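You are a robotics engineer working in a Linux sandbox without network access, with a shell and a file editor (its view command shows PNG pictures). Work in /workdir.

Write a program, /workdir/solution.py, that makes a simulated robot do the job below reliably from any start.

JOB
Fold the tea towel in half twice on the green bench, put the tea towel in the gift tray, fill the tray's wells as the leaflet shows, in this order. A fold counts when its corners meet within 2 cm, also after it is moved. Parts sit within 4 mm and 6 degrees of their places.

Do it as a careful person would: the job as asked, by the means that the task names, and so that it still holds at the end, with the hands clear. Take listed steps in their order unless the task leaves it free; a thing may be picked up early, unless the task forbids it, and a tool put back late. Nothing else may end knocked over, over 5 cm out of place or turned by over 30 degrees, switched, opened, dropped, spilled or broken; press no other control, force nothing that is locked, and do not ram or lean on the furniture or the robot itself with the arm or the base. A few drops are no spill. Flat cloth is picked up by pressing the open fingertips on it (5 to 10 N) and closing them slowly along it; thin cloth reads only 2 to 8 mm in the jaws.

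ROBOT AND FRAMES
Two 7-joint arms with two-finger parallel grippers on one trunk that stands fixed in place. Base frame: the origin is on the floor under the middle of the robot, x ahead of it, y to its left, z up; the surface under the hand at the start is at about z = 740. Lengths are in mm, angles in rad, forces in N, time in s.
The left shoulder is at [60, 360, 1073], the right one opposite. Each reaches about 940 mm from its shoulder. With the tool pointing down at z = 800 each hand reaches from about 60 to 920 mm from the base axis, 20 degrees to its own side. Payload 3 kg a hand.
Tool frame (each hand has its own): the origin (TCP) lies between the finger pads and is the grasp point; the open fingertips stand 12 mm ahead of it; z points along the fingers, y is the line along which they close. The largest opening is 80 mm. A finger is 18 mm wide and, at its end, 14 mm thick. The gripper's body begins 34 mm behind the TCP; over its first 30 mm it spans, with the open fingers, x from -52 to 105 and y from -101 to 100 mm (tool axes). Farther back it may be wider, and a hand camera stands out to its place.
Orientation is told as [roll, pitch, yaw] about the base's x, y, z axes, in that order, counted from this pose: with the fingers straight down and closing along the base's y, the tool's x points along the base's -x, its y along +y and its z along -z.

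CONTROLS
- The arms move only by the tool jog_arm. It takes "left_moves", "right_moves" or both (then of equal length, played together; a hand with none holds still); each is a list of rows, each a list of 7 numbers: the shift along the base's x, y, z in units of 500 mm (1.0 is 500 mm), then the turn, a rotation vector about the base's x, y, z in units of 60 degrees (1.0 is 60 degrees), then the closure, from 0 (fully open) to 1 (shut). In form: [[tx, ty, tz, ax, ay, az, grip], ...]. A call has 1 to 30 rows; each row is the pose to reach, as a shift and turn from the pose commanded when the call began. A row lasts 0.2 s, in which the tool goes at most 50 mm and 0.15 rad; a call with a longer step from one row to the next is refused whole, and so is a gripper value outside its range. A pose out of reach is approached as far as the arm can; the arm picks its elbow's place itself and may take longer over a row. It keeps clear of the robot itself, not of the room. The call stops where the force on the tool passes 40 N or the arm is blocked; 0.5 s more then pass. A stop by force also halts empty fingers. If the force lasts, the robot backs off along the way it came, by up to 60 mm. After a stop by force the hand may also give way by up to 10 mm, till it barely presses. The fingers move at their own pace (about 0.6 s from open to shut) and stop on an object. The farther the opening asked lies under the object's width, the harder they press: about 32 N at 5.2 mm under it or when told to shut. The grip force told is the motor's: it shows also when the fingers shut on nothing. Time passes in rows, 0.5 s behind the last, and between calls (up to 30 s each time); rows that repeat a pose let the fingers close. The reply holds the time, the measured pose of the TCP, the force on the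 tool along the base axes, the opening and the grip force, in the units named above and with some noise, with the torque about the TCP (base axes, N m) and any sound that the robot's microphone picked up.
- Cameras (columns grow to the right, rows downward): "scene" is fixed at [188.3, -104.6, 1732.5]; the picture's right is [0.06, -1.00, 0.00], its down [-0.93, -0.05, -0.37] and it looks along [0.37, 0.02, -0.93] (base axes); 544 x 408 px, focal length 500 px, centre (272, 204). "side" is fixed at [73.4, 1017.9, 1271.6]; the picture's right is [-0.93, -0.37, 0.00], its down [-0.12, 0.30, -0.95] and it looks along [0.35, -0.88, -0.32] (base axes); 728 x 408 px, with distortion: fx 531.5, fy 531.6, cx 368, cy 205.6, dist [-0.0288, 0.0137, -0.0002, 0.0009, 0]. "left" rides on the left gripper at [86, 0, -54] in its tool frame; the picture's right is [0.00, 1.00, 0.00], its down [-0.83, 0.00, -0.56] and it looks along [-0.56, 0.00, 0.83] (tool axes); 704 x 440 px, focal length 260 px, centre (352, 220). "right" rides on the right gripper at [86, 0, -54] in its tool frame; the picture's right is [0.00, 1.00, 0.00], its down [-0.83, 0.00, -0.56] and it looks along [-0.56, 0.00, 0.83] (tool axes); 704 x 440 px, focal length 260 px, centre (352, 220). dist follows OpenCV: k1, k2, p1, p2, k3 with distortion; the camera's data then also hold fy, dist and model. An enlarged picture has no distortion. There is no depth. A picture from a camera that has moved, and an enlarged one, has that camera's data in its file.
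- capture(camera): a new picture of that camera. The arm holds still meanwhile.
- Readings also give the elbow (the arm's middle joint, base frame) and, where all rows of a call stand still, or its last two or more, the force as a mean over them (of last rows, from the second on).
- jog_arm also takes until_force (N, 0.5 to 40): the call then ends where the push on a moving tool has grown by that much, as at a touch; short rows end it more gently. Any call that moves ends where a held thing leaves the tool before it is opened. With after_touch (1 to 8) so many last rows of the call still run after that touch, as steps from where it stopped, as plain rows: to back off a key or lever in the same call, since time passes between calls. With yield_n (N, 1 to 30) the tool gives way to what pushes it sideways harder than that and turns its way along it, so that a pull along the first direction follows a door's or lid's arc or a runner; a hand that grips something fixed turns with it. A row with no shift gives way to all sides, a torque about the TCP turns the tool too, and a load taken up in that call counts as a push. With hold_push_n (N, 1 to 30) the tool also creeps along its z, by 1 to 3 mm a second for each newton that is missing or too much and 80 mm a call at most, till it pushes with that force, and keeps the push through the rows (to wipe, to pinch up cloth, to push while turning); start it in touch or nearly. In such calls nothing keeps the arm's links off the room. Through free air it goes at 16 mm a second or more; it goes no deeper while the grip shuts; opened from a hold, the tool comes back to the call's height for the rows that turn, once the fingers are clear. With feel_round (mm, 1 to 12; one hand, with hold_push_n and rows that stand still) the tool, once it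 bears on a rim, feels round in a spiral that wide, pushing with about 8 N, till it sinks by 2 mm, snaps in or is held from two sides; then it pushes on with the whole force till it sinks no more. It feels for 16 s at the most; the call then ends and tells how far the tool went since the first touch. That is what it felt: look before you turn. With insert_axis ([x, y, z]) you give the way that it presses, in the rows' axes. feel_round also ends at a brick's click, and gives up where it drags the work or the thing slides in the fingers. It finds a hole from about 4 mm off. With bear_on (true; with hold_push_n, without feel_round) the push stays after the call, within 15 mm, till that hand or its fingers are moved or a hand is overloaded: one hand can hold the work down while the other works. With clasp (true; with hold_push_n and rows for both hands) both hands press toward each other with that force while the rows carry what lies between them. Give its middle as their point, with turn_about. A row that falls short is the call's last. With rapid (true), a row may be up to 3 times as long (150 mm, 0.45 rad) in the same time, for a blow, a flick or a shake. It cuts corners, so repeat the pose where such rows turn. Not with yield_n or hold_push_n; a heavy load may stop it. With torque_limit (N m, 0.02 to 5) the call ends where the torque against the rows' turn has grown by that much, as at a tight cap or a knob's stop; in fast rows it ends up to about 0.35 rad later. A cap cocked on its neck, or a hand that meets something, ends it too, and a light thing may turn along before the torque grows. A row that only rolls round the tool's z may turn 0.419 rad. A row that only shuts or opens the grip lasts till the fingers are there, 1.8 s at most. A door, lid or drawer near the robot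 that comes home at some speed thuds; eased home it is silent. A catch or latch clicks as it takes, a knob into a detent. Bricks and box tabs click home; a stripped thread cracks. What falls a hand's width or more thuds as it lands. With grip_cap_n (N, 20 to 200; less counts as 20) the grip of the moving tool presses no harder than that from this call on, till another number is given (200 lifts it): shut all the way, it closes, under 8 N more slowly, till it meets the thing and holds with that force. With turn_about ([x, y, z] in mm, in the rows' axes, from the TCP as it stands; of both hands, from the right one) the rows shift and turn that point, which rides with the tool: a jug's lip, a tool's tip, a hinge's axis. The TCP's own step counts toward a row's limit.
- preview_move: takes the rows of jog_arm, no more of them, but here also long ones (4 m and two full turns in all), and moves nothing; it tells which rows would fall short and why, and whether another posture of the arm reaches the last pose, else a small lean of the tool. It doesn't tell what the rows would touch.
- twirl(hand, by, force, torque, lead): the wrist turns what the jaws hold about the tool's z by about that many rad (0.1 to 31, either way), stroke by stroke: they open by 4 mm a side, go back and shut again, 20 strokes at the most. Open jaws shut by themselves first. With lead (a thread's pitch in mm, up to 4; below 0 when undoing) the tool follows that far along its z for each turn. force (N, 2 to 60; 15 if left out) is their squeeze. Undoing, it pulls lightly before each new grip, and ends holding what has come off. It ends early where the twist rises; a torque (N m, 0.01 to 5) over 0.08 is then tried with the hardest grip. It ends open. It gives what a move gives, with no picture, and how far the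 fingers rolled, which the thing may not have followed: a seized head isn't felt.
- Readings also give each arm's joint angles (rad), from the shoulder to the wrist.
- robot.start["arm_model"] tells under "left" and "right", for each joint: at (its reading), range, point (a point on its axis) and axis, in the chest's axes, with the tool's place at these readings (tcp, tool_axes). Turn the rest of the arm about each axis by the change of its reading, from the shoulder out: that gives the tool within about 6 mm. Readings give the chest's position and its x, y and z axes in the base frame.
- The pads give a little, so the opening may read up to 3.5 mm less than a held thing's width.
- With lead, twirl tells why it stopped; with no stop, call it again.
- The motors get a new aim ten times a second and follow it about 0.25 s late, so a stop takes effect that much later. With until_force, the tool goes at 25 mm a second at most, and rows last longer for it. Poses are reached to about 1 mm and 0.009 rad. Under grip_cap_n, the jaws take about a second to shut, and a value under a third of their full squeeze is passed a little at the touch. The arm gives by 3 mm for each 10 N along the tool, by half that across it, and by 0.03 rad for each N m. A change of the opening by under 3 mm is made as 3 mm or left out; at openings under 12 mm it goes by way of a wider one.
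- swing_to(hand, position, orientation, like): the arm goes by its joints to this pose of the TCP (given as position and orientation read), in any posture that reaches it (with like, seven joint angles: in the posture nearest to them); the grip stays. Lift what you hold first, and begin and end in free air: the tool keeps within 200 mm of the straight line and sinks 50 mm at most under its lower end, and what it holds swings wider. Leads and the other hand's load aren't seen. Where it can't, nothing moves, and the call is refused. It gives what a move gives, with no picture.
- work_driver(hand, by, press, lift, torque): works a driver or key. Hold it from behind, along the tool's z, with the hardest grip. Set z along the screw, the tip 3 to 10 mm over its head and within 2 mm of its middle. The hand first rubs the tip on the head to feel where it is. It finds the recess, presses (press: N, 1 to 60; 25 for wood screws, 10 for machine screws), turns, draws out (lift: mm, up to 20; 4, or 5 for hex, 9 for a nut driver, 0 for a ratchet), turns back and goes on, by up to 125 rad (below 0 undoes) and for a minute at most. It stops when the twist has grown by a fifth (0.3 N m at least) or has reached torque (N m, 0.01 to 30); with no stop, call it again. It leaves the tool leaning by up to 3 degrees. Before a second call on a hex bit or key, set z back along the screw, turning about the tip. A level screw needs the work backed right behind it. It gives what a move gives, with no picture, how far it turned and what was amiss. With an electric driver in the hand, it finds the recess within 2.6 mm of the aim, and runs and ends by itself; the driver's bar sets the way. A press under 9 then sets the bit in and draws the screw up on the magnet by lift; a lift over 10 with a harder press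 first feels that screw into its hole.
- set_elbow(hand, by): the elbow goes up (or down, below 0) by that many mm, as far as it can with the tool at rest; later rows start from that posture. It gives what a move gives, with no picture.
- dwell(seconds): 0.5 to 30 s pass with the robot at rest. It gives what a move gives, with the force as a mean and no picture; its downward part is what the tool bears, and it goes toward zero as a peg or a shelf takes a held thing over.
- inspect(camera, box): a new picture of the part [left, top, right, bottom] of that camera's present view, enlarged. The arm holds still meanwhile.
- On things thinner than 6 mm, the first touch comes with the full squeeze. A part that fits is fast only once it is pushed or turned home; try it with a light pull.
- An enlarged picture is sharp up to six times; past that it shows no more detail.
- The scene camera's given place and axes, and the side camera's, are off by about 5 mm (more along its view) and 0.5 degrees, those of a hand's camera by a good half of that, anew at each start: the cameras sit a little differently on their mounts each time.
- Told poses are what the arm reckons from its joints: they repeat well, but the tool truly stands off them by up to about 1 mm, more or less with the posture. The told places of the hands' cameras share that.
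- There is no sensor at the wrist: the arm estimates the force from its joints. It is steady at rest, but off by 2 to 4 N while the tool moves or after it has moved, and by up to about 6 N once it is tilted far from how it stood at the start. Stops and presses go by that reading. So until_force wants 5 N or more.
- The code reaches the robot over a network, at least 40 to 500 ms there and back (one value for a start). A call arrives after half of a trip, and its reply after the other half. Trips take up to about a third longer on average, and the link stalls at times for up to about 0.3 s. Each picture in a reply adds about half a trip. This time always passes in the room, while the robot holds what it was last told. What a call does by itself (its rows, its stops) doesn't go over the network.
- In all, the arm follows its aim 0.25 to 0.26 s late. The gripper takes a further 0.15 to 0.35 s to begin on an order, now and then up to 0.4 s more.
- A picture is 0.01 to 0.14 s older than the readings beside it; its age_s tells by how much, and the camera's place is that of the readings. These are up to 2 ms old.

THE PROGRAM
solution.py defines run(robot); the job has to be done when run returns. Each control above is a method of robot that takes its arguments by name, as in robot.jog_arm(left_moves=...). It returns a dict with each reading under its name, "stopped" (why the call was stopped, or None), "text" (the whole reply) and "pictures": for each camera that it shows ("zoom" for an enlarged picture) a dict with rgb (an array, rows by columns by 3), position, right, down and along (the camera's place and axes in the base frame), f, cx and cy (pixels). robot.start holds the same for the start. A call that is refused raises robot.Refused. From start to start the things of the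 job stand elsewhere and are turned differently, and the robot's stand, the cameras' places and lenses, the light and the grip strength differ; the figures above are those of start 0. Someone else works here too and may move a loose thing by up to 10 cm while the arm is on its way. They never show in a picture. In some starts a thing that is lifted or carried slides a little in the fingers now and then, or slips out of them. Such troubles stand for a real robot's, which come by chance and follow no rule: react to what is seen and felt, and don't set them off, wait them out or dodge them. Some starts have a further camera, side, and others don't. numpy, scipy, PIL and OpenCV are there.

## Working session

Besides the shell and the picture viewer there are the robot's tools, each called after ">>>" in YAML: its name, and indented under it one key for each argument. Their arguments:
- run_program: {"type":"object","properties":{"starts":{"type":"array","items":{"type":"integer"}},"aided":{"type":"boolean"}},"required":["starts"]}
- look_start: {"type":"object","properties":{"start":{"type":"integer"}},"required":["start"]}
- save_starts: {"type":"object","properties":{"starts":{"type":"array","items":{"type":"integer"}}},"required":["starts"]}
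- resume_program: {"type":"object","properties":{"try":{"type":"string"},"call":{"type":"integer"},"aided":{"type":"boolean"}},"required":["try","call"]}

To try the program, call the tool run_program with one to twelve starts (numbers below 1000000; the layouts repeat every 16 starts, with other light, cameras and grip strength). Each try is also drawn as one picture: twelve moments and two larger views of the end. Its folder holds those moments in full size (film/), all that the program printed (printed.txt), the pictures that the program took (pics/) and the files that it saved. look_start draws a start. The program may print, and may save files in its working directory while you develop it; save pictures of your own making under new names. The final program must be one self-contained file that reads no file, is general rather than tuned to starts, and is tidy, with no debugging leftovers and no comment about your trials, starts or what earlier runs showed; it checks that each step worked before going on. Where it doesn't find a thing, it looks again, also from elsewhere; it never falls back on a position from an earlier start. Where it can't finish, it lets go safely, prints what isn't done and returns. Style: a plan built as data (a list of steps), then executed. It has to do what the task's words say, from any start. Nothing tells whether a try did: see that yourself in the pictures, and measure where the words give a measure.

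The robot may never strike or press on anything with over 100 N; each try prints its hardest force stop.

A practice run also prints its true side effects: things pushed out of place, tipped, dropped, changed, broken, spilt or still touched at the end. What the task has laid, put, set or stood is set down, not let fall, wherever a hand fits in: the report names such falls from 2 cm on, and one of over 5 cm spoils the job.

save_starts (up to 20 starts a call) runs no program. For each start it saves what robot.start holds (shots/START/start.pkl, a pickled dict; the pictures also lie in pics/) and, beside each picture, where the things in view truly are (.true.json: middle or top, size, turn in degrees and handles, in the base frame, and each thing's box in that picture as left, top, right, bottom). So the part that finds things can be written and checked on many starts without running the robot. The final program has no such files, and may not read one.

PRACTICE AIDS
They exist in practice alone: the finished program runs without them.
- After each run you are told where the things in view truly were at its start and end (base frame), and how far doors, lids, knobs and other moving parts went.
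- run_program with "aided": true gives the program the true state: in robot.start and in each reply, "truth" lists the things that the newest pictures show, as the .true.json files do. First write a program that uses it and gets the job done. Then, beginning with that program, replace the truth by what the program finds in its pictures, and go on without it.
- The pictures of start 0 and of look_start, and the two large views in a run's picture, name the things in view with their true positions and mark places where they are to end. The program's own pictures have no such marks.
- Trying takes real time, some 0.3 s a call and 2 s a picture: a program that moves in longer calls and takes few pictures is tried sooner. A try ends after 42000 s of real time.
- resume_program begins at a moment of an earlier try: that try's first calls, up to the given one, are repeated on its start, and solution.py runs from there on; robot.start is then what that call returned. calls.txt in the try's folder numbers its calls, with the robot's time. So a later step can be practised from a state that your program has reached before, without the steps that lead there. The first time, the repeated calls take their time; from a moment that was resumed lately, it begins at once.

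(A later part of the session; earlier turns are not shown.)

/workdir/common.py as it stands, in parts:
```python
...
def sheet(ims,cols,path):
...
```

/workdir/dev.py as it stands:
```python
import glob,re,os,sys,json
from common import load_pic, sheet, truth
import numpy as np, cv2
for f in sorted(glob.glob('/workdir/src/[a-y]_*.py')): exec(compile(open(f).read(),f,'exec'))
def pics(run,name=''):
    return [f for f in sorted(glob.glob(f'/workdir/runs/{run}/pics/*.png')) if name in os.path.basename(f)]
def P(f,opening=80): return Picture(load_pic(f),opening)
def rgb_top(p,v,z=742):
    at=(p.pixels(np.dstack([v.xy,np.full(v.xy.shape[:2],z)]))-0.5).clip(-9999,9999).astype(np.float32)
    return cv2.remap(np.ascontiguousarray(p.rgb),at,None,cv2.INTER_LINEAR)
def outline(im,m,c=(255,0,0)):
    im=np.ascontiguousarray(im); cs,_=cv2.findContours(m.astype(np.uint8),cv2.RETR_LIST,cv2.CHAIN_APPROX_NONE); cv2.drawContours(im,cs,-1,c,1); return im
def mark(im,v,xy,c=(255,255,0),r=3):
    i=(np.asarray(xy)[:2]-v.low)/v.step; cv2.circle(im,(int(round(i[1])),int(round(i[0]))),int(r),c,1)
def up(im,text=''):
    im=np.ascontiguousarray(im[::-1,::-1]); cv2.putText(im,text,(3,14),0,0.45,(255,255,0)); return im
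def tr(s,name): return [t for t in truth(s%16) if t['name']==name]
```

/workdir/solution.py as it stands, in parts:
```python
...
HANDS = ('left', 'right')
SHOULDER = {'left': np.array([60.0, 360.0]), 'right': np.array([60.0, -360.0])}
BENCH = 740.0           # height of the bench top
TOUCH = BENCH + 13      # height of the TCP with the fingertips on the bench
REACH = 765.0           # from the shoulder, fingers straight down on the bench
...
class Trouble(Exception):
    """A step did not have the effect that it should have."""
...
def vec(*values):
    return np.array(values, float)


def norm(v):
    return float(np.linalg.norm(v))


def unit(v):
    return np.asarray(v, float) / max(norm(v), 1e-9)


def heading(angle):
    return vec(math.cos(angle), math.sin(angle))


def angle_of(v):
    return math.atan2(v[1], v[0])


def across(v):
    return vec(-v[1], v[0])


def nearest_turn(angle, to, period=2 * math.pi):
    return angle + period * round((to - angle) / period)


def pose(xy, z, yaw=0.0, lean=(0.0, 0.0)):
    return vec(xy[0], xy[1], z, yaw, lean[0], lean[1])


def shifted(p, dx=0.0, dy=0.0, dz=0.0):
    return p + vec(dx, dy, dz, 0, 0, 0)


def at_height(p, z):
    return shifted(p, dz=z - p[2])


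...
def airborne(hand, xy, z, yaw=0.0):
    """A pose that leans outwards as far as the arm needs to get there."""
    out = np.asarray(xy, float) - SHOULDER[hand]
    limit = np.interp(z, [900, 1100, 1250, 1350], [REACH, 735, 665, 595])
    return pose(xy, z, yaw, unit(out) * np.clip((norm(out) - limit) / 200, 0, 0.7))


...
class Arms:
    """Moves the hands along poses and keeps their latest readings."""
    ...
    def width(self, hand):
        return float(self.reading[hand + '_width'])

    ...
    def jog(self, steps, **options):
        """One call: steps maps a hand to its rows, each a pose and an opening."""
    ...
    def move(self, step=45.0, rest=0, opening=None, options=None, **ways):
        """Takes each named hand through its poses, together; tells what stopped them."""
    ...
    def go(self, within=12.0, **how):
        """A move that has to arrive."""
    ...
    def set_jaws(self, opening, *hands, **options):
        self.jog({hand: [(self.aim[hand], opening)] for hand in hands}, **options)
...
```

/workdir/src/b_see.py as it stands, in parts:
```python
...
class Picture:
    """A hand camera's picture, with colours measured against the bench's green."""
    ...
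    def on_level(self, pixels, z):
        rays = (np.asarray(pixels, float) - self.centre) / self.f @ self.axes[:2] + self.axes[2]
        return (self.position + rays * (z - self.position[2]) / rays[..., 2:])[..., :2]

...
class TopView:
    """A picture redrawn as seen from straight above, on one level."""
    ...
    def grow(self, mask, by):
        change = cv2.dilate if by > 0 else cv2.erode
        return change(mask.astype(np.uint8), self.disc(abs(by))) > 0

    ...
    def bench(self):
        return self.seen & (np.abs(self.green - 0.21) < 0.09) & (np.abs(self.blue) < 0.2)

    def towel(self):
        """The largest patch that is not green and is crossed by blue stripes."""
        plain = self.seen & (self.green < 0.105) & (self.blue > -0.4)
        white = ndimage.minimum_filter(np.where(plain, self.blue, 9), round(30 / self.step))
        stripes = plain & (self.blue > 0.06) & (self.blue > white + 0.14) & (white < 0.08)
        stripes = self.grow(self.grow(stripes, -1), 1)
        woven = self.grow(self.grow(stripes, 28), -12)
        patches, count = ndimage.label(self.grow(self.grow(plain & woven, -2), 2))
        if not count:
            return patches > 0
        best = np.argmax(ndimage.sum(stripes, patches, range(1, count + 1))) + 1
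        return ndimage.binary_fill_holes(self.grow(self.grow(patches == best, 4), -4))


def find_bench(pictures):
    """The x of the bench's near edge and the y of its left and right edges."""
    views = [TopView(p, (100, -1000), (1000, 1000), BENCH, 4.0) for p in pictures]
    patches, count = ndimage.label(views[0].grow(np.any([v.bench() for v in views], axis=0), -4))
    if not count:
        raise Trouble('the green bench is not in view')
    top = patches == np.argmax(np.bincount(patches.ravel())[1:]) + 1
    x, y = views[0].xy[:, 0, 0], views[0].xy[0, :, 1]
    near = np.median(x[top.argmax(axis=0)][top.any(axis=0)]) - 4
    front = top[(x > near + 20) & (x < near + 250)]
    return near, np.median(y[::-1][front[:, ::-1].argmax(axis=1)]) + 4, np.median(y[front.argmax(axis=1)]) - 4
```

View /workdir/v/a.png

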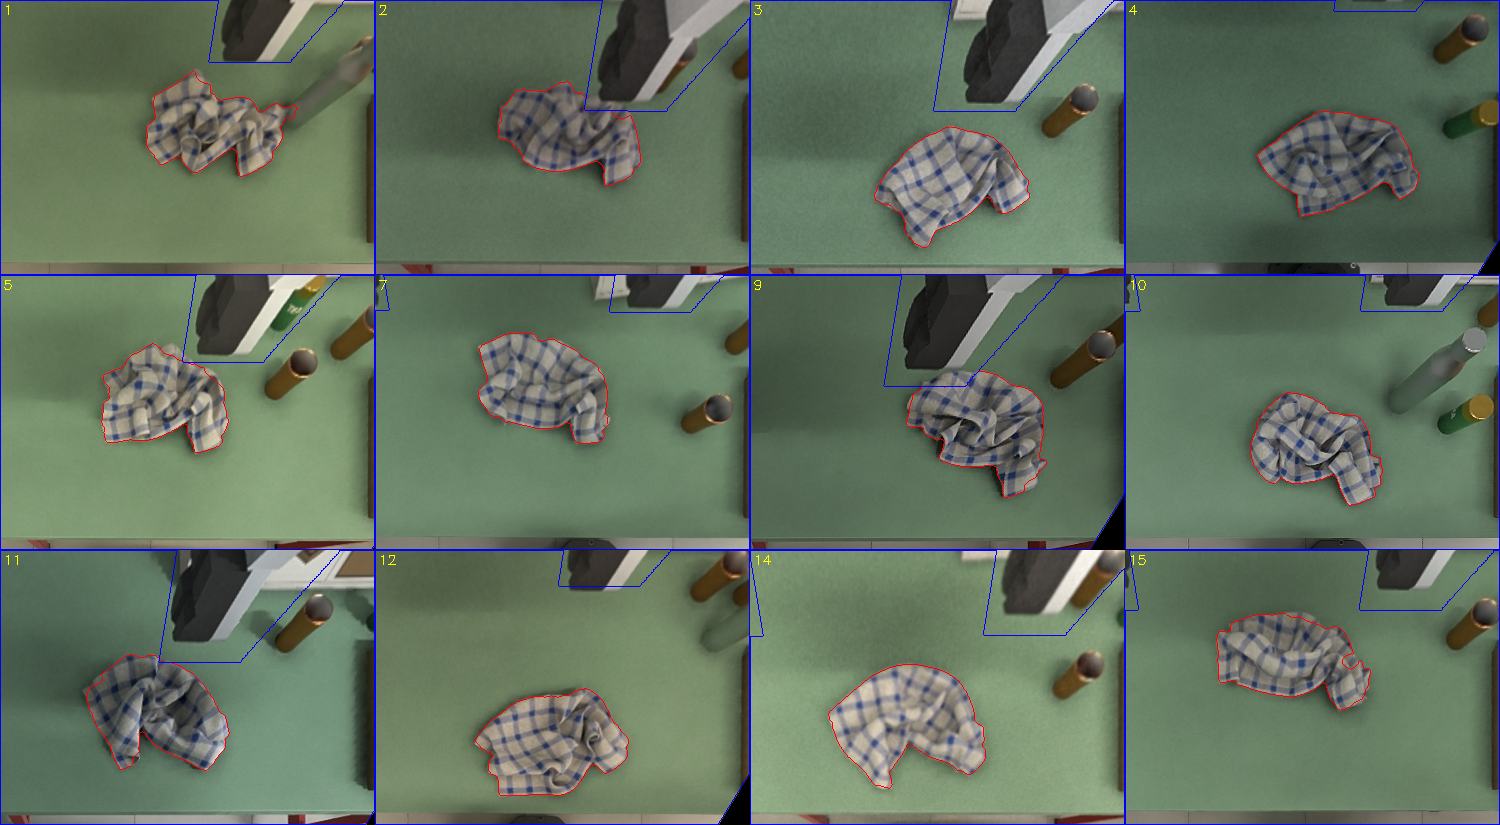

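```bash
cd /workdir && python - <<'EOF'
import re
s=open('src/b_see.py').read()
s=s.replace("self.grow(self.grow(stripes, 28), -12)","self.grow(self.grow(stripes, 32), -8)")
s=s.replace("near = np.median(x[top.argmax(axis=0)][top.any(axis=0)]) - 4","near = np.median(x[top.argmax(axis=0)][top.any(axis=0)]) + 8")
s=s.replace("argmax(axis=1)]) + 4, np.median(y[front.argmax(axis=1)]) - 4","argmax(axis=1)]) - 4, np.median(y[front.argmax(axis=1)]) + 2")
open('src/b_see.py','w').write(s)
EOF
cat > src/d_cloth.py <<'EOF'


# ---------------------------------------------------------------- the towel's outline

LONG, SHORT = 450.0, 320.0      # the towel's sides


class Outline:
    """The towel's silhouette on the bench."""

    def __init__(self, view):
        self.view, self.mask = view, view.towel()
        self.points = view.xy[self.mask]
        if len(self.points) * view.step ** 2 < 4000:
            raise Trouble('the towel is not in view')
        self.area = len(self.points) * view.step ** 2
        self.depth = ndimage.distance_transform_edt(self.mask) * view.step
        self.middle = self.points.mean(axis=0)

    def thickest(self):
        score = self.depth[self.mask] - 0.3 * np.linalg.norm(self.points - self.middle, axis=1)
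        return self.points[np.argmax(score)]

    def tip(self, outwards, around=None, within=90.0):
        """The point that reaches farthest outwards, and the way into the cloth from it."""
        points = self.points
        if around is not None:
            points = points[np.linalg.norm(points - around, axis=1) < within]
        if len(points) < 20:
            raise Trouble('no corner of the towel is where it should lie')
        tip = points[np.argsort(points @ outwards)[-4:]].mean(axis=0)
        close = self.points[np.linalg.norm(self.points - tip, axis=1) < 70]
        return tip, unit(close.mean(axis=0) - tip)

    def fill(self, tip, radius=45.0):
        """The angle that the cloth takes up around a tip."""
        close = np.linalg.norm(self.points - tip, axis=1) < radius
        return 2 * close.sum() * self.view.step ** 2 / radius ** 2

    def room_for_fingers(self, wish, closing, opening):
        """The place nearest to the wished one that has both fingertips on the cloth."""
        ends = (opening / 2 + 5) * closing
        margin = np.minimum(self.view.at(self.depth, self.points + ends),
                            self.view.at(self.depth, self.points - ends))
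        cost = np.linalg.norm(self.points - wish, axis=1) + 6 * np.maximum(0, 11 - margin)
        return self.points[np.argmin(cost)]

    def box(self):
        """Middle, long axis (pointing left), length and width of the box around it."""
        middle, (a, b), degrees = cv2.minAreaRect(self.points.astype(np.float32))
        angle = math.radians(degrees) + (0 if a >= b else math.pi / 2)
        return vec(*middle), heading(nearest_turn(angle, math.pi / 2, math.pi)), max(a, b), min(a, b)
EOF
cat > src/f_job.py <<'EOF'


# ---------------------------------------------------------------- the job

EASY_YAW = {'left': -0.9, 'right': 0.9}     # the middle of each wrist's travel
OUTWARDS = {'left': vec(0, 1), 'right': vec(0, -1)}


class Cell:
    """The robot at its bench: what is known of the place, and how to look at it."""

    def __init__(self, robot):
        self.robot, self.arms = robot, Arms(robot)
        self.cast = {hand: None for hand in HANDS}
        self.near = self.left_edge = self.right_edge = None

    def picture(self, hand):
        data = self.robot.capture(camera=hand)['pictures'][hand]
        picture = Picture(data, self.arms.width(hand), self.cast[hand])
        self.cast[hand] = picture.cast
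        return picture

    def rest_pose(self, hand):
        return pose((420, 520 if hand == 'left' else -330), 1080)

    def viewpoint(self, hand, xy, height, yaw=0.0):
        """A pose with the camera at this height over the bench and xy well in view."""
        at = np.asarray(xy) + (86 - 0.3 * height) * heading(yaw)
        out = at - SHOULDER[hand]
        return airborne(hand, SHOULDER[hand] + unit(out) * max(norm(out), 300), BENCH + height - 54, yaw)

    def travel(self, **targets):
        """Takes the hands up, over and down to their poses."""
        ways = {}
        for hand, target in targets.items():
            here = self.arms.aim[hand]
            z = max(min(here[2], 1000), min(target[2], 1000), BENCH + 100)
            ways[hand] = [at_height(here, max(z, here[2])), at_height(target, max(z, target[2])), target]
        self.arms.go(rest=1, **ways)

    def survey(self):
        self.arms.go(left=pose((370, 450), 1150, 0, (-0.12, 0)),
                     right=pose((370, -170), 1150, 0, (-0.12, 0)), opening=80, rest=1)
        pictures = [self.picture(hand) for hand in HANDS]
        self.near, self.left_edge, self.right_edge = find_bench(pictures)
        return pictures


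class Towel:
    """Spreading and folding; the towel is always laid by drawing it along as it comes down."""

    def __init__(self, cell):
        self.cell, self.arms = cell, cell.arms
        far = cell.near + 300 - SHOULDER['right'][0]
        self.right_y = min(SHOULDER['right'][1] + math.sqrt(REACH ** 2 - far ** 2), cell.left_edge - 480)
        aside = min(abs(self.right_y + 340 - SHOULDER['left'][1]), 285)
        self.front = max(cell.near + 25, SHOULDER['left'][0] + math.sqrt(285 ** 2 - aside ** 2) - 25)
        self.held = {}      # hand -> direction into the cloth, against the hand's yaw

    # -- looking

    def look(self, hand, xy, height, yaw=0.0, step=2.0, **others):
        self.cell.travel(**{hand: self.cell.viewpoint(hand, xy, height, yaw)}, **others)
        return self.outline(self.cell.picture(hand), step)

    def outline(self, picture, step=2.0):
        cell = self.cell
        return Outline(TopView(picture, (cell.near - 20, cell.right_edge),
                               (cell.near + 520, cell.left_edge + 20), step=step))

    # -- the hands on the cloth

    def stance(self, hand, xy, closing, yaw_near=None):
        """The pose for a pinch, leaning only about the line along which the fingers close."""
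        out = np.asarray(xy) - SHOULDER[hand]
        side = across(closing) * math.copysign(1, across(closing) @ out)
        lean = min(0.55, max(0.0, norm(out) - REACH) / 170 / max(0.2, side @ unit(out)))
        wish = EASY_YAW[hand] if yaw_near is None else yaw_near
        if lean > 0.22:
            yaw = nearest_turn(angle_of(-side), 1.5 * EASY_YAW[hand])
        else:
            yaw = nearest_turn(angle_of(side), wish, math.pi)
        return pose(xy, TOUCH + 4, yaw, side * lean)

    def press(self, openings, slides=None, push=7.0, settle=4):
        """With the fingertips pressed down, goes through the openings and sideways shifts."""
        slides = slides or {hand: [vec(0, 0)] * len(openings) for hand in self.working}
        rows = {}
        for hand, shifts in slides.items():
            start = self.arms.aim[hand]
            rows[hand] = [(start, self.arms.opening[hand])] * settle
            rows[hand] += [(shifted(start, *shift), opening) for shift, opening in zip(shifts, openings)]
        self.arms.jog(rows, hold_push_n=push)

    def pinch(self, stances, opening=40.0, thickness=1.9, slack=0.0, rise=0.0, **others):
        """Pinches the cloth up under each stance; slack first moves the hands together."""
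        self.arms.set_jaws(opening, *stances)
        self.cell.travel(**{hand: shifted(p, dz=rise) for hand, p in stances.items()}, **others)
        middle = np.mean([p[:2] for p in stances.values()], axis=0)
        parts = [0.33, 0.67, 1.0] * bool(slack)
        self.press([opening] * len(parts) + [opening / 2, 0],
                   {hand: [unit(middle - p[:2]) * slack * part for part in parts + [1, 1]]
                    for hand, p in stances.items()}, settle=4 + round(rise / 3))
        return [hand for hand in stances if self.arms.width(hand) < thickness]

    def check_hold(self, *hands):
        for hand in hands:
            if self.arms.width(hand) < 0.9:
                raise Trouble(f'the towel has slipped out of the {hand} hand')

    def lay(self, ends, way, length, drag=70.0):
        """Lifts the towel clear and lays it, moving along way, until the hands are at ends."""
        profile = [(length + drag + 10, length + 35), (length + drag, length + 5),
                   (length, length - 30), (35, 24), (0, 9)]
        paths = {hand: [airborne(hand, end[:2] - way * back, TOUCH + high, end[3]) for back, high in profile]
                 for hand, end in ends.items()}
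        rises = {hand: shifted(self.arms.aim[hand], dz=min(0.5 * length, 150)) for hand in ends}
        self.arms.go(step=36, rest=3, within=25, **{hand: [rises[hand], paths[hand][0]] for hand in ends})
        self.check_hold(*ends)
        self.arms.go(step=30, **{hand: paths[hand][1:] for hand in ends})
        self.check_hold(*ends)

    def let_go(self, *hands, opening=50.0):
        self.arms.set_jaws(opening, *hands)
        self.arms.move(**{hand: shifted(self.arms.aim[hand], dz=70) for hand in hands})
        self.arms.set_jaws(80, *hands)

    def smooth_out(self, slide):
        """Both hands press down, open their pleats and stroke them out to the sides."""
        away = unit(self.arms.aim['left'][:2] - self.arms.aim['right'][:2])
        strokes = [0.0, *np.linspace(0, slide, 7)[1:]]
        self.press([40.0] * len(strokes), {'left': [away * s for s in strokes],
                                           'right': [-away * s for s in strokes]}, push=5.0, settle=5)
        self.arms.move(**{hand: shifted(self.arms.aim[hand], dz=70) for hand in HANDS})
        self.arms.set_jaws(80, *HANDS)

    def pinch_at_tip(self, hand, outline, outwards, yaw_near, **others):
        """Pinches the tip that reaches farthest outwards; tells the yaw that has the cloth along +y."""
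        for inset in (46.0, 60.0, 75.0):
            tip, inwards = outline.tip(outwards)
            spot = outline.room_for_fingers(tip + inset * inwards, inwards, 40)
            stance = self.stance(hand, spot, inwards, yaw_near)
            if not self.pinch({hand: stance}, **others):
                return stance[3] + nearest_turn(math.pi / 2 - angle_of(inwards), 0)
            self.let_go(hand)
            outline, others = self.look(hand, tip, 230, self.arms.aim[hand][3]), {}
        raise Trouble('a corner of the towel cannot be pinched')

    # -- spreading

    def hang_from_a_corner(self):
        """The tip that hangs lowest is a corner; held there, the opposite corner hangs lowest."""
        cell = self.cell
        end = vec(self.front + 105, cell.left_edge - 45)
        heap = self.look('left', (cell.near + 200, cell.left_edge - 420), 400, right=cell.rest_pose('right'))
        heap = self.look('left', heap.middle, 280)
        if self.pinch({'left': self.stance('left', heap.thickest(), vec(0, 1), 0)}, 48, rise=9):
            raise Trouble('the heap cannot be pinched')
        self.lay({'left': pose(end, 0)}, vec(0, 1), 520, 30)
        for _ in range(3):
            self.let_go('left')
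            outline = self.look('left', end - vec(0, 330), 330)
            outline = self.look('left', outline.tip(vec(0, -1))[0] + vec(0, 40), 220, -math.pi)
            yaw = self.pinch_at_tip('left', outline, vec(0, -1), -math.pi)
            self.lay({'left': pose(end, 0, yaw + math.pi)}, vec(0, 1), 490, 50)
            outline = self.look('right', end - vec(0, 450), 260, 0.6)
            if norm(outline.tip(vec(0, -1))[0] - end) > 440:
                return outline
            cell.travel(right=cell.rest_pose('right'))
        raise Trouble('no corner of the towel comes free')

    def lay_diagonal(self, outline):
        """Stretched between opposite corners and laid, the towel shows the other two."""
        held = self.arms.aim['left'].copy()
        self.arms.move(left=shifted(held, dy=-30, dz=25))
        yaw = self.pinch_at_tip('right', outline, vec(0, -1), 0)
        span = norm(held[:2] - self.arms.aim['right'][:2]) - 25
        right = vec(self.front + 275, self.right_y - 20)
        self.lay({'left': pose(right + vec(0, span), 0, held[3]), 'right': pose(right, 0, yaw)},
                 vec(1, 0), 262, 60)

    def lay_from_long_edge(self):
        """One hand keeps its corner, the other takes the far end of that corner's long edge."""
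        holds = {hand: self.arms.aim[hand].copy() for hand in HANDS}
        hand, other = 'left', 'right'
        self.let_go(hand)
        expected = holds[hand][:2] + vec(-255, 0) - OUTWARDS[hand] * 140
        outline = self.look(hand, expected + vec(70, 0), 300, -0.8)
        tip, inwards = outline.tip(vec(-1, 0), expected)
        edge = unit(holds[other][:2] - OUTWARDS[hand] * 40 - tip)
        normal = across(edge) * math.copysign(1, across(edge) @ inwards)
        spot = outline.room_for_fingers(tip + 60 * edge + 22 * normal, edge, 40)
        stance = self.stance(hand, spot, edge, 0)
        self.arms.move(**{other: shifted(holds[other], *(-30 * edge), 25)})
        if self.pinch({hand: stance}):
            raise Trouble('the third corner cannot be pinched')
        span = norm(holds[other][:2] - spot) - 22
        right = vec(self.front + 25, self.right_y)
        yaws = {other: holds[other][3],
                hand: stance[3] + nearest_turn(angle_of(-OUTWARDS[hand]) - angle_of(edge), 0)}
        self.lay({'left': pose(right + vec(0, span), 0, yaws['left']), 'right': pose(right, 0, yaws['right'])},
                 vec(-1, 0), SHORT - 25, 60)
        self.smooth_out(35)
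EOF
cat > exp/dbg.py <<'EOF'

import traceback
class Spy:
    """development only: logs every call"""
    def __init__(s,robot):
        s.r=robot; s.start=robot.start; s.n=0; s.log=open('log.txt','w'); s.cor=None; s.T={}; s.note(robot.start,'start')
    def note(s,l,name):
        f=lambda v:'['+' '.join(f'{x:.0f}' for x in v)+']'
        st=[x.name for x in traceback.extract_stack()[4:-2] if x.name not in('jog','move','go','call','run','picture','<lambda>')]
        t=f"{s.n} {name} {'>'.join(st[-3:])}"
        if 'time' in l: t+=f" t={l['time']:.0f} {l['stopped'] or ''}"+''.join(f" | {h[0]} {f(l[h+'_position'])} F{f(l[h+'_ft_force'])} w{l[h+'_width']}" for h in ('left','right'))
        if 'out of reach' in l.get('text',''): t+=' REACH '+' '.join(x for x in l['text'].split('\n') if 'out of reach' in x)[:200]
        tt={}
        for th in l.get('truth',[]) or []:
            tt.setdefault(th['name'],[]).append(th)
            if th['name']=='tea towel':
                c=np.array(th['own_corners'])
                if s.cor is None or np.abs(c-s.cor).max()>1: t+='\n      '+' '.join(f(x) for x in c)+f" open {th['lies_open']} top {th['top_z']}"
                s.cor=c; s.open=th['lies_open']
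        s.T.update(tt)
        s.log.write(t+'\n'); s.log.flush()
    def __getattr__(s,name):
        def call(**k):
            s.n+=1; l=getattr(s.r,name)(**k); s.note(l,name); return l
        return call
    def say(s,tag):
        c=s.cor
        t=f"#{s.n} {tag} open {s.open} z{c[:,2].astype(int)-740} sides {[round(norm(c[i]-c[(i+1)%4])) for i in range(4)]} diag {round(norm(c[0]-c[2]))} {round(norm(c[1]-c[3]))}"
        print(t); s.log.write(t+'\n'); s.log.flush()
EOF
cat > exp/t1.py <<'EOF'
def run(robot):
    robot=Spy(robot)
    cell=Cell(robot); cell.survey(); t=Towel(cell)
    try:
        o=t.hang_from_a_corner(); robot.say('kite')
        t.lay_diagonal(o); robot.say('diag')
        t.lay_from_long_edge(); robot.say('edge')
        t.look('left',(t.front+160,t.right_y+180),400,right=cell.rest_pose('right'))
    except Trouble as e:
        robot.say('TROUBLE '+str(e))
    robot.capture(camera='scene')
EOF
cat > mk.sh <<'EOF'
#!/bin/bash
cd /workdir; cat src/[a-y]_*.py exp/dbg.py exp/$1.py > solution.py; python -m pyflakes solution.py 2>/dev/null || python -m py_compile solution.py; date
EOF
chmod +x mk.sh; ./mk.sh t1
```

```text
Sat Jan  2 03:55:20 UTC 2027
```

```bash
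cd /workdir && python - <<'EOF'
s=open('src/f_job.py').read()
s=s.replace("""    def press(self, openings, slides=None, push=7.0, settle=4):""","""    def press(self, openings, slides, push=7.0, settle=4):""")
s=s.replace("""        slides = slides or {hand: [vec(0, 0)] * len(openings) for hand in self.working}\n""","")
s=s.replace("        self.held = {}      # hand -> direction into the cloth, against the hand's yaw\n","")
open('src/f_job.py','w').write(s)
EOF
./mk.sh t1
```

```text
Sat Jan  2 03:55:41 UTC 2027
```

>>> run_program:
  starts: [0,4,6,12,13]
  aided: true

```text
start 0: the program ran to its end; ended at 93 s after 42 calls; force stops 1, the hardest at 48 N; side effects: none; picture: runs/020_start0/film.png
truly, at the start (base frame, mm): tea towel middle [498.0, 166.0, 758.0], its own corners [[425.0, 119.0, 741.0], [477.0, 52.0, 741.0], [505.0, 241.0, 741.0], [437.0, 270.0, 742.0]], 26% lying open; green bench top [695.0, -50.0, 740.0], turned 90.0 degrees; gift tray top [500.0, -293.0, 744.0], turned 90.0 degrees; copper cup middle [760.0, -293.0, 770.0], turned -135.0 degrees; copper cup middle [707.0, -95.0, 770.0], turned 84.0 degrees; tea tin middle [729.0, -210.0, 775.0], turned -135.0 degrees; pocket flask middle [740.0, -418.0, 820.0], turned -178.0 degrees; gift tray middle [500.0, -330.0, 757.0], turned -90.0 degrees
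truly, at the end (base frame, mm): tea towel middle [440.0, 410.0, 751.0], its own corners [[403.0, 217.0, 741.0], [504.0, 290.0, 742.0], [435.0, 421.0, 741.0], [416.0, 419.0, 741.0]], 37% lying open; green bench top [695.0, -50.0, 740.0], turned 90.0 degrees; gift tray top [500.0, -293.0, 744.0], turned 90.0 degrees; copper cup middle [760.0, -293.0, 770.0], turned -135.0 degrees; copper cup middle [707.0, -95.0, 770.0], turned 84.0 degrees; tea tin middle [729.0, -210.0, 775.0], turned -135.0 degrees; pocket flask middle [740.0, -418.0, 820.0], turned -178.0 degrees; gift tray middle [500.0, -330.0, 757.0], turned -90.0 degrees
#41 TROUBLE the towel has slipped out of the left hand open 0.37 z[1 2 1 1] sides [125, 148, 19, 202] diag 206 156

start 4: the program ran to its end; ended at 51 s after 23 calls; force stops 0; side effects: none; picture: runs/020_start4/film.png
truly, at the start (base frame, mm): tea towel middle [423.0, 206.0, 757.0], its own corners [[384.0, 123.0, 741.0], [470.0, 92.0, 741.0], [375.0, 312.0, 741.0], [327.0, 231.0, 748.0]], 29% lying open; green bench top [595.0, 50.0, 740.0], turned 90.0 degrees; gift tray top [400.0, -193.0, 744.0], turned 90.0 degrees; copper cup middle [655.0, -164.0, 770.0], turned 138.0 degrees; copper cup middle [638.0, 12.0, 770.0], turned -98.0 degrees; tea tin middle [488.0, -7.0, 775.0], turned 15.0 degrees; pocket flask middle [666.0, -290.0, 820.0], turned -115.0 degrees; gift tray middle [400.0, -230.0, 757.0], turned -90.0 degrees; large mug box middle [890.0, -390.0, 840.0], turned -88.0 degrees; gift leaflet middle [842.0, -62.0, 873.0], turned -93.0 degrees; large mug box middle [890.0, -500.0, 840.0], turned -91.0 degrees
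truly, at the end (base frame, mm): tea towel middle [351.0, 541.0, 750.0], its own corners [[352.0, 405.0, 741.0], [321.0, 335.0, 741.0], [369.0, 491.0, 741.0], [260.0, 677.0, 741.0]], 32% lying open; green bench top [595.0, 50.0, 740.0], turned 90.0 degrees; gift tray top [400.0, -193.0, 744.0], turned 90.0 degrees; copper cup middle [655.0, -164.0, 770.0], turned 138.0 degrees; copper cup middle [638.0, 12.0, 770.0], turned -98.0 degrees; tea tin middle [488.0, -7.0, 775.0], turned 15.0 degrees; pocket flask middle [666.0, -290.0, 820.0], turned -115.0 degrees; gift tray middle [400.0, -230.0, 757.0], turned -90.0 degrees
#22 TROUBLE the left hand stayed 150 mm short: None open 0.32 z[1 1 1 1] sides [77, 163, 216, 287] diag 88 347

start 6: the program ran to its end; ended at 129 s after 58 calls; force stops 0; side effects: none; picture: runs/020_start6/film.png
truly, at the start (base frame, mm): tea towel middle [489.0, 156.0, 758.0], its own corners [[401.0, 120.0, 741.0], [460.0, 44.0, 741.0], [519.0, 269.0, 741.0], [532.0, 320.0, 741.0]], 28% lying open; green bench top [695.0, -50.0, 740.0], turned 90.0 degrees; gift tray top [500.0, -293.0, 744.0], turned 90.0 degrees; copper cup middle [791.0, -47.0, 770.0], turned 67.0 degrees; copper cup middle [595.0, -81.0, 770.0], turned 21.0 degrees; tea tin middle [729.0, -365.0, 775.0], turned -179.0 degrees; pocket flask middle [743.0, -196.0, 820.0], turned 31.0 degrees; gift tray middle [500.0, -330.0, 757.0], turned -90.0 degrees
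truly, at the end (base frame, mm): tea towel middle [480.0, 335.0, 749.0], its own corners [[500.0, 558.0, 741.0], [555.0, 509.0, 742.0], [513.0, 251.0, 741.0], [550.0, 139.0, 741.0]], 35% lying open; green bench top [695.0, -50.0, 740.0], turned 90.0 degrees; gift tray top [500.0, -293.0, 744.0], turned 90.0 degrees; copper cup middle [791.0, -47.0, 770.0], turned 67.0 degrees; copper cup middle [595.0, -81.0, 770.0], turned 21.0 degrees; tea tin middle [729.0, -365.0, 775.0], turned -179.0 degrees; pocket flask middle [743.0, -196.0, 820.0], turned 31.0 degrees; gift tray middle [500.0, -330.0, 757.0], turned -90.0 degrees
#57 TROUBLE the left hand stayed 497 mm short: stopped in row 3 (left hand): the held thing left the tool; the commanded pose is now the measured one open 0.35 z[1 2 1 1] sides [74, 261, 118, 422] diag 307 370

start 12: the program ran to its end; ended at 16 s after 11 calls; force stops 0; side effects: gt towel is still touched; picture: runs/020_start12/film.png
truly, at the start (base frame, mm): tea towel middle [414.0, 227.0, 755.0], its own corners [[376.0, 155.0, 741.0], [448.0, 114.0, 745.0], [373.0, 339.0, 741.0], [305.0, 349.0, 741.0]], 30% lying open; green bench top [645.0, 0.0, 740.0], turned 90.0 degrees; gift tray top [450.0, -243.0, 744.0], turned 90.0 degrees; copper cup middle [716.0, -53.0, 770.0], turned -96.0 degrees; copper cup middle [708.0, -138.0, 770.0], turned 49.0 degrees; tea tin middle [730.0, -265.0, 775.0], turned 8.0 degrees; pocket flask middle [619.0, -82.0, 820.0], turned 153.0 degrees; gift tray middle [450.0, -280.0, 757.0], turned -90.0 degrees; gift leaflet middle [900.0, -50.0, 873.0], turned -90.0 degrees; large mug box middle [940.0, -440.0, 840.0], turned -88.0 degrees
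truly, at the end (base frame, mm): tea towel middle [413.0, 241.0, 753.0], its own corners [[376.0, 155.0, 741.0], [448.0, 114.0, 744.0], [371.0, 351.0, 741.0], [301.0, 359.0, 741.0]], 30% lying open; green bench top [645.0, 0.0, 740.0], turned 90.0 degrees; gift tray top [450.0, -243.0, 744.0], turned 90.0 degrees; copper cup middle [716.0, -53.0, 770.0], turned -96.0 degrees; copper cup middle [708.0, -138.0, 770.0], turned 49.0 degrees; tea tin middle [730.0, -265.0, 775.0], turned 8.0 degrees; pocket flask middle [619.0, -82.0, 820.0], turned 153.0 degrees; gift tray middle [450.0, -280.0, 757.0], turned -90.0 degrees
#10 TROUBLE the heap cannot be pinched open 0.3 z[1 4 1 1] sides [83, 249, 70, 217] diag 196 286

start 13: the program ran to its end; ended at 50 s after 23 calls; force stops 0; side effects: none; picture: runs/020_start13/film.png
truly, at the start (base frame, mm): tea towel middle [535.0, 164.0, 758.0], its own corners [[487.0, 84.0, 741.0], [578.0, 65.0, 742.0], [505.0, 246.0, 741.0], [397.0, 157.0, 743.0]], 27% lying open; green bench top [695.0, -50.0, 740.0], turned 90.0 degrees; gift tray top [500.0, -293.0, 744.0], turned 90.0 degrees; copper cup middle [558.0, -52.0, 770.0], turned 6.0 degrees; copper cup middle [664.0, -107.0, 770.0], turned -70.0 degrees; tea tin middle [743.0, -363.0, 775.0], turned -110.0 degrees; pocket flask middle [721.0, -209.0, 820.0], turned -83.0 degrees; gift tray middle [500.0, -330.0, 757.0], turned -90.0 degrees; gift leaflet middle [917.0, -194.0, 873.0], turned -90.0 degrees
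truly, at the end (base frame, mm): tea towel middle [449.0, 457.0, 751.0], its own corners [[329.0, 295.0, 741.0], [573.0, 307.0, 741.0], [515.0, 399.0, 741.0], [319.0, 475.0, 761.0]], 37% lying open; green bench top [695.0, -50.0, 740.0], turned 90.0 degrees; gift tray top [500.0, -293.0, 744.0], turned 90.0 degrees; copper cup middle [558.0, -52.0, 770.0], turned 6.0 degrees; copper cup middle [664.0, -107.0, 770.0], turned -70.0 degrees; tea tin middle [743.0, -363.0, 775.0], turned -110.0 degrees; pocket flask middle [721.0, -209.0, 820.0], turned -83.0 degrees; gift tray middle [500.0, -330.0, 757.0], turned -90.0 degrees
#22 TROUBLE the left hand stayed 56 mm short: None open 0.37 z[ 1  1  1 21] sides [244, 109, 211, 181] diag 213 305
```

```bash
cd /workdir && ls runs/020_start0; cut -c1-260 runs/020_start0/log.txt | grep -v capture | tail -52; echo; cut -c1-330 runs/020_start4/log.txt | tail -5;  cut -c1-330 runs/020_start13/log.txt | tail -4; cut -c1-200 runs/020_start12/log.txt | tail -5
```

```text
calls.txt
film
film.png
log.txt
pics
printed.txt
solution.py
0 start  t=0  | l [518 113 1082] F[0 0 0] w79.9 | r [476 -348 1076] F[0 0 0] w79.9
      [425 119 741] [477 52 741] [505 241 741] [437 270 742] open 0.26 top 803.0
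1 jog_arm survey t=3  | l [369 450 1150] F[1 1 -0] w79.9 | r [370 -170 1150] F[0 -0 1] w79.9
4 jog_arm hang_from_a_corner>look>travel t=6  | l [494 172 1086] F[-0 0 0] w79.9 | r [420 -330 1080] F[0 -1 1] w79.9
6 jog_arm hang_from_a_corner>look>travel t=7  | l [516 182 966] F[1 0 1] w79.9 | r [420 -330 1080] F[0 -1 1] w79.9
8 jog_arm hang_from_a_corner>pinch>set_jaws t=9  | l [516 182 966] F[1 0 0] w48.0 | r [420 -330 1080] F[0 -1 1] w79.9
9 jog_arm hang_from_a_corner>pinch>travel t=11  | l [546 202 766] F[-0 0 -2] w48.0 | r [420 -330 1080] F[0 -1 1] w79.9
10 jog_arm hang_from_a_corner>pinch>press t=19  | l [546 202 755] F[-1 -1 7] w6.0 | r [420 -330 1080] F[1 -1 1] w79.9
      [425 118 741] [477 53 741] [512 235 741] [450 282 741] open 0.25 top 804.0
11 jog_arm hang_from_a_corner>lay t=24  | l [457 -12 1306] F[-0 0 -1] w2.2 | r [420 -330 1080] F[1 -0 1] w79.9
      [382 -16 942] [491 -16 967] [478 -13 1152] [395 49 1112] open 0.12 top 1307.0
12 jog_arm hang_from_a_corner>lay t=30  | l [457 547 761] F[1 -1 -1] w2.2 | r [420 -330 1080] F[1 0 1] w79.9
      [403 223 741] [500 294 741] [438 429 741] [419 424 741] open 0.34 top 775.0
13 jog_arm hang_from_a_corner>let_go>set_jaws t=32  | l [457 548 761] F[1 -1 -1] w49.8 | r [420 -330 1080] F[1 0 1] w79.9
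      [404 220 741] [500 293 742] [435 421 741] [416 419 741] open 0.35 top 776.0
14 jog_arm hang_from_a_corner>let_go t=33  | l [457 547 830] F[-0 1 -2] w49.8 | r [420 -330 1080] F[1 -1 0] w79.9
15 jog_arm hang_from_a_corner>let_go>set_jaws t=34  | l [457 547 831] F[-1 1 -1] w79.8 | r [420 -330 1080] F[0 -1 0] w79.9
16 jog_arm hang_from_a_corner>look>travel t=38  | l [444 217 1015] F[-1 -2 -1] w79.8 | r [420 -330 1080] F[1 -0 1] w79.9
18 jog_arm hang_from_a_corner>look>travel t=42  | l [370 248 1001] F[1 2 0] w79.8 | r [420 -330 1080] F[-0 -0 1] w79.9
19 jog_arm hang_from_a_corner>look>travel t=44  | l [354 254 904] F[0 0 -0] w79.8 | r [420 -330 1080] F[0 -1 1] w79.9
21 jog_arm pinch_at_tip>pinch>set_jaws t=46  | l [354 254 904] F[0 0 -0] w39.8 | r [420 -330 1080] F[0 -1 1] w79.9
22 jog_arm pinch_at_tip>pinch>travel t=49  | l [400 258 756] F[0 0 -0] w39.9 | r [420 -330 1080] F[-0 -1 1] w79.9
23 jog_arm pinch_at_tip>pinch>press t=56  | l [400 258 755] F[-1 0 9] w0.8 | r [420 -330 1080] F[0 -1 1] w79.9
      [411 237 741] [500 293 742] [435 422 741] [416 419 741] open 0.35 top 776.0
24 jog_arm pinch_at_tip>let_go>set_jaws t=58  | l [400 258 756] F[0 0 -0] w49.8 | r [420 -330 1080] F[0 -1 1] w79.9
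      [401 215 741] [501 293 742] [435 421 741] [416 419 741] open 0.36 top 776.0
25 jog_arm hang_from_a_corner>pinch_at_tip>let_go t=59  | l [400 258 823] F[0 1 -2] w49.8 | r [420 -330 1080] F[0 -1 1] w79.9
26 jog_arm pinch_at_tip>let_go>set_jaws t=60  | l [400 258 823] F[0 1 -1] w79.8 | r [420 -330 1080] F[0 -1 1] w79.9
27 jog_arm pinch_at_tip>look>travel t=62  | l [365 224 917] F[1 0 -1] w79.8 | r [420 -330 1080] F[0 -0 2] w79.9
29 jog_arm pinch_at_tip>pinch>set_jaws t=64  | l [365 224 917] F[1 0 -1] w39.8 | r [420 -330 1080] F[0 -0 2] w79.9
30 jog_arm pinch_at_tip>pinch>travel t=66  | l [404 266 758] F[0 0 -1] w39.8 | r [420 -330 1080] F[-0 0 1] w79.9
31 jog_arm pinch_at_tip>pinch>press t=74  | l [404 265 755] F[1 -0 1] w0.0 | r [420 -330 1080] F[0 -0 0] w79.9
      [410 234 741] [502 293 742] [435 422 741] [416 419 741] open 0.35 top 775.0
32 jog_arm pinch_at_tip>let_go>set_jaws t=76  | l [404 266 755] F[1 0 -0] w49.7 | r [420 -330 1080] F[0 -0 1] w79.9
      [397 210 741] [502 292 742] [435 421 741] [416 419 741] open 0.37 top 775.0
33 jog_arm hang_from_a_corner>pinch_at_tip>let_go t=77  | l [404 266 823] F[0 -1 -1] w49.8 | r [420 -330 1080] F[0 -1 1] w79.9
      [398 212 741] [502 292 742] [435 421 741] [416 419 741] open 0.37 top 775.0
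34 jog_arm pinch_at_tip>let_go>set_jaws t=78  | l [403 266 823] F[1 -1 -1] w79.8 | r [420 -330 1080] F[-0 -1 1] w79.9
35 jog_arm pinch_at_tip>look>travel t=80  | l [361 220 914] F[0 0 -1] w79.8 | r [420 -330 1080] F[-0 -1 1] w79.9
37 jog_arm pinch_at_tip>pinch>set_jaws t=81  | l [361 220 914] F[0 0 -1] w39.8 | r [420 -330 1080] F[-0 -1 1] w79.9
38 jog_arm pinch_at_tip>pinch>travel t=83  | l [407 277 755] F[0 -0 -0] w39.8 | r [420 -330 1080] F[-0 0 1] w79.9
39 jog_arm pinch_at_tip>pinch>press t=85 stopped in row 5 (left hand): the force on the tool passed its limit at 48 N (the readings are from after the stop); the commanded pose is now the measured one | l [408 276 754] F[-1 0 2] w30.0 | r [420 -330 1080] F[0 -
      [400 215 741] [503 290 742] [435 421 741] [416 419 741] open 0.36 top 776.0
40 jog_arm hang_from_a_corner>lay t=90  | l [442 83 1163] F[-1 1 -0] w0.0 | r [420 -330 1080] F[-1 -0 1] w79.9
      [403 217 741] [504 290 742] [435 421 741] [416 419 741] open 0.37 top 776.0
41 jog_arm hang_from_a_corner>lay t=93  | l [458 -2 1279] F[-1 0 -2] w0.0 | r [420 -330 1080] F[-0 -0 1] w79.9
#41 TROUBLE the towel has slipped out of the left hand open 0.37 z[1 2 1 1] sides [125, 148, 19, 202] diag 206 156

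20 capture hang_from_a_corner>look
21 jog_arm pinch_at_tip>pinch>set_jaws t=49  | l [358 383 906] F[-0 1 1] w40.0 | r [420 -330 1080] F[1 1 0] w80.1
22 jog_arm pinch_at_tip>pinch>travel t=50  | l [330 383 906] F[0 2 0] w40.0 | r [420 -329 1080] F[2 0 1] w80.1 REACH left hand out of reach, approached as far as the arm can: row 3 (row 3: the arm would meet the robot's body; short by 17.0 mm and 0.052 rad)
#22 TROUBLE the left hand stayed 150 mm short: None open 0.32 z[1 1 1 1] sides [77, 163, 216, 287] diag 88 347
23 capture 
21 jog_arm pinch_at_tip>pinch>set_jaws t=46  | l [402 336 906] F[2 1 1] w40.0 | r [419 -330 1080] F[1 0 2] w79.9
22 jog_arm pinch_at_tip>pinch>travel t=49  | l [350 330 812] F[3 0 1] w40.0 | r [420 -331 1080] F[1 -2 1] w79.9 REACH left hand out of reach, approached as far as the arm can: row 8 (row 8: joint 4 at its end (1 is at the shoulder); short by 19.0 mm and 0.0 rad)
#22 TROUBLE the left hand stayed 56 mm short: None open 0.37 z[ 1  1  1 21] sides [244, 109, 211, 181] diag 213 305
23 capture 
9 jog_arm hang_from_a_corner>pinch>travel t=11  | l [406 264 766] F[-1 2 0] w47.9 | r [419 -330 1080] F[0 -1 0] w80.1
10 jog_arm hang_from_a_corner>pinch>press t=15  | l [407 263 755] F[-2 0 5] w0.0 | r [419 -330 1080] F[0 -1 -0] w80.1
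      [376 155 741] [448 114 744] [371 351 741] [301 359 741] open 0.3 top 788.0
#10 TROUBLE the heap cannot be pinched open 0.3 z[1 4 1 1] sides [83, 249, 70, 217] diag 196 286
11 capture 
```

```bash
cd /workdir && cat > lk.py <<'EOF'
from dev import *
def runsheet(items,cols=4,size=(420,560),res=1.5):
    ims=[]
    for f,c in items:
        p=P(f); v=TopView(p,(c[0]-size[0]/2,c[1]-size[1]/2),(c[0]+size[0]/2,c[1]+size[1]/2),step=res)
        ims.append((p,v,outline(rgb_top(p,v),v.towel())))
    return ims
EOF
python - <<'EOF'
from dev import *
ims=[]
for r in ['020_start0','020_start6','020_start4','020_start13']:
    for f in pics(r,'left')[4:9]:
        p=P(f); c=p.on_level(p.centre-[0,60],742)
        v=TopView(p,c-[140,150],c+[140,150],step=1.0)
        im=outline(rgb_top(p,v),v.towel())
        try:
            o=Outline(v); tip,inw=o.tip(vec(0,-1)); sp=o.room_for_fingers(tip+46*inw,inw,40)
            mark(im,v,tip); mark(im,v,sp+27*inw,r=8); mark(im,v,sp-27*inw,r=8)
        except Trouble: pass
        ims.append(up(im,r[4:]+' '+f[-12:-4]))
sheet(ims,5,'v/a.png')
EOF
cut -c1-200 runs/020_start6/log.txt | grep -A1 -E 'press|lay ' | grep -v '^--' | sed 's/| r .*//' 
```

```text
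10 jog_arm hang_from_a_corner>pinch>press t=15  | l [515 194 758] F[-1 2 10] w5.5 
      [395 121 741] [459 44 741] [520 251 741] [535 303 741] open 0.25 top 803.0
11 jog_arm hang_from_a_corner>lay t=20  | l [457 -13 1307] F[-2 1 0] w3.1 
      [397 -7 974] [462 2 956] [542 -25 1151] [476 19 1188] open 0.11 top 1320.0
12 jog_arm hang_from_a_corner>lay t=26  | l [457 547 762] F[-2 1 0] w3.2 
      [403 225 750] [466 226 741] [517 425 741] [472 471 745] open 0.34 top 784.0
23 jog_arm pinch_at_tip>pinch>press t=47  | l [428 260 756] F[-1 -1 6] w6.2 
      [414 239 743] [456 230 748] [519 423 741] [479 464 746] open 0.35 top 786.0
24 jog_arm hang_from_a_corner>lay t=53  | l [448 74 1166] F[1 2 -1] w3.6 
      [469 77 1139] [480 98 1128] [520 94 744] [479 29 775] open 0.09 top 1169.0
25 jog_arm hang_from_a_corner>lay t=56  | l [457 -3 1277] F[-1 1 -1] w3.4 
      [463 14 1249] [454 27 1223] [484 65 841] [506 9 884] open 0.08 top 1279.0
26 jog_arm hang_from_a_corner>lay t=62  | l [457 547 762] F[-0 0 1] w3.4 
      [465 564 741] [541 535 742] [506 272 741] [551 165 741] open 0.33 top 770.0
40 jog_arm pinch_at_tip>pinch>press t=94  | l [459 170 755] F[-1 -1 5] w0.7 
      [484 577 741] [548 525 742] [506 262 741] [537 144 741] open 0.34 top 773.0
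48 jog_arm pinch_at_tip>pinch>press t=111  | l [474 186 755] F[-3 -1 7] w0.0 
      [493 567 741] [553 512 742] [504 251 741] [544 164 741] open 0.32 top 775.0
56 jog_arm pinch_at_tip>pinch>press t=128  | l [476 188 754] F[-2 1 9] w2.2 
      [500 558 741] [555 509 742] [513 249 741] [549 140 747] open 0.33 top 771.0
57 jog_arm hang_from_a_corner>lay t=129 stopped in row 3 (left hand): the held thing left the tool; the commanded pose is now the measured one | l [476 189 820] F[-0 2 -1] w1.0 
      [500 558 741] [555 509 742] [513 251 741] [550 139 741] open 0.35 top 771.0
```

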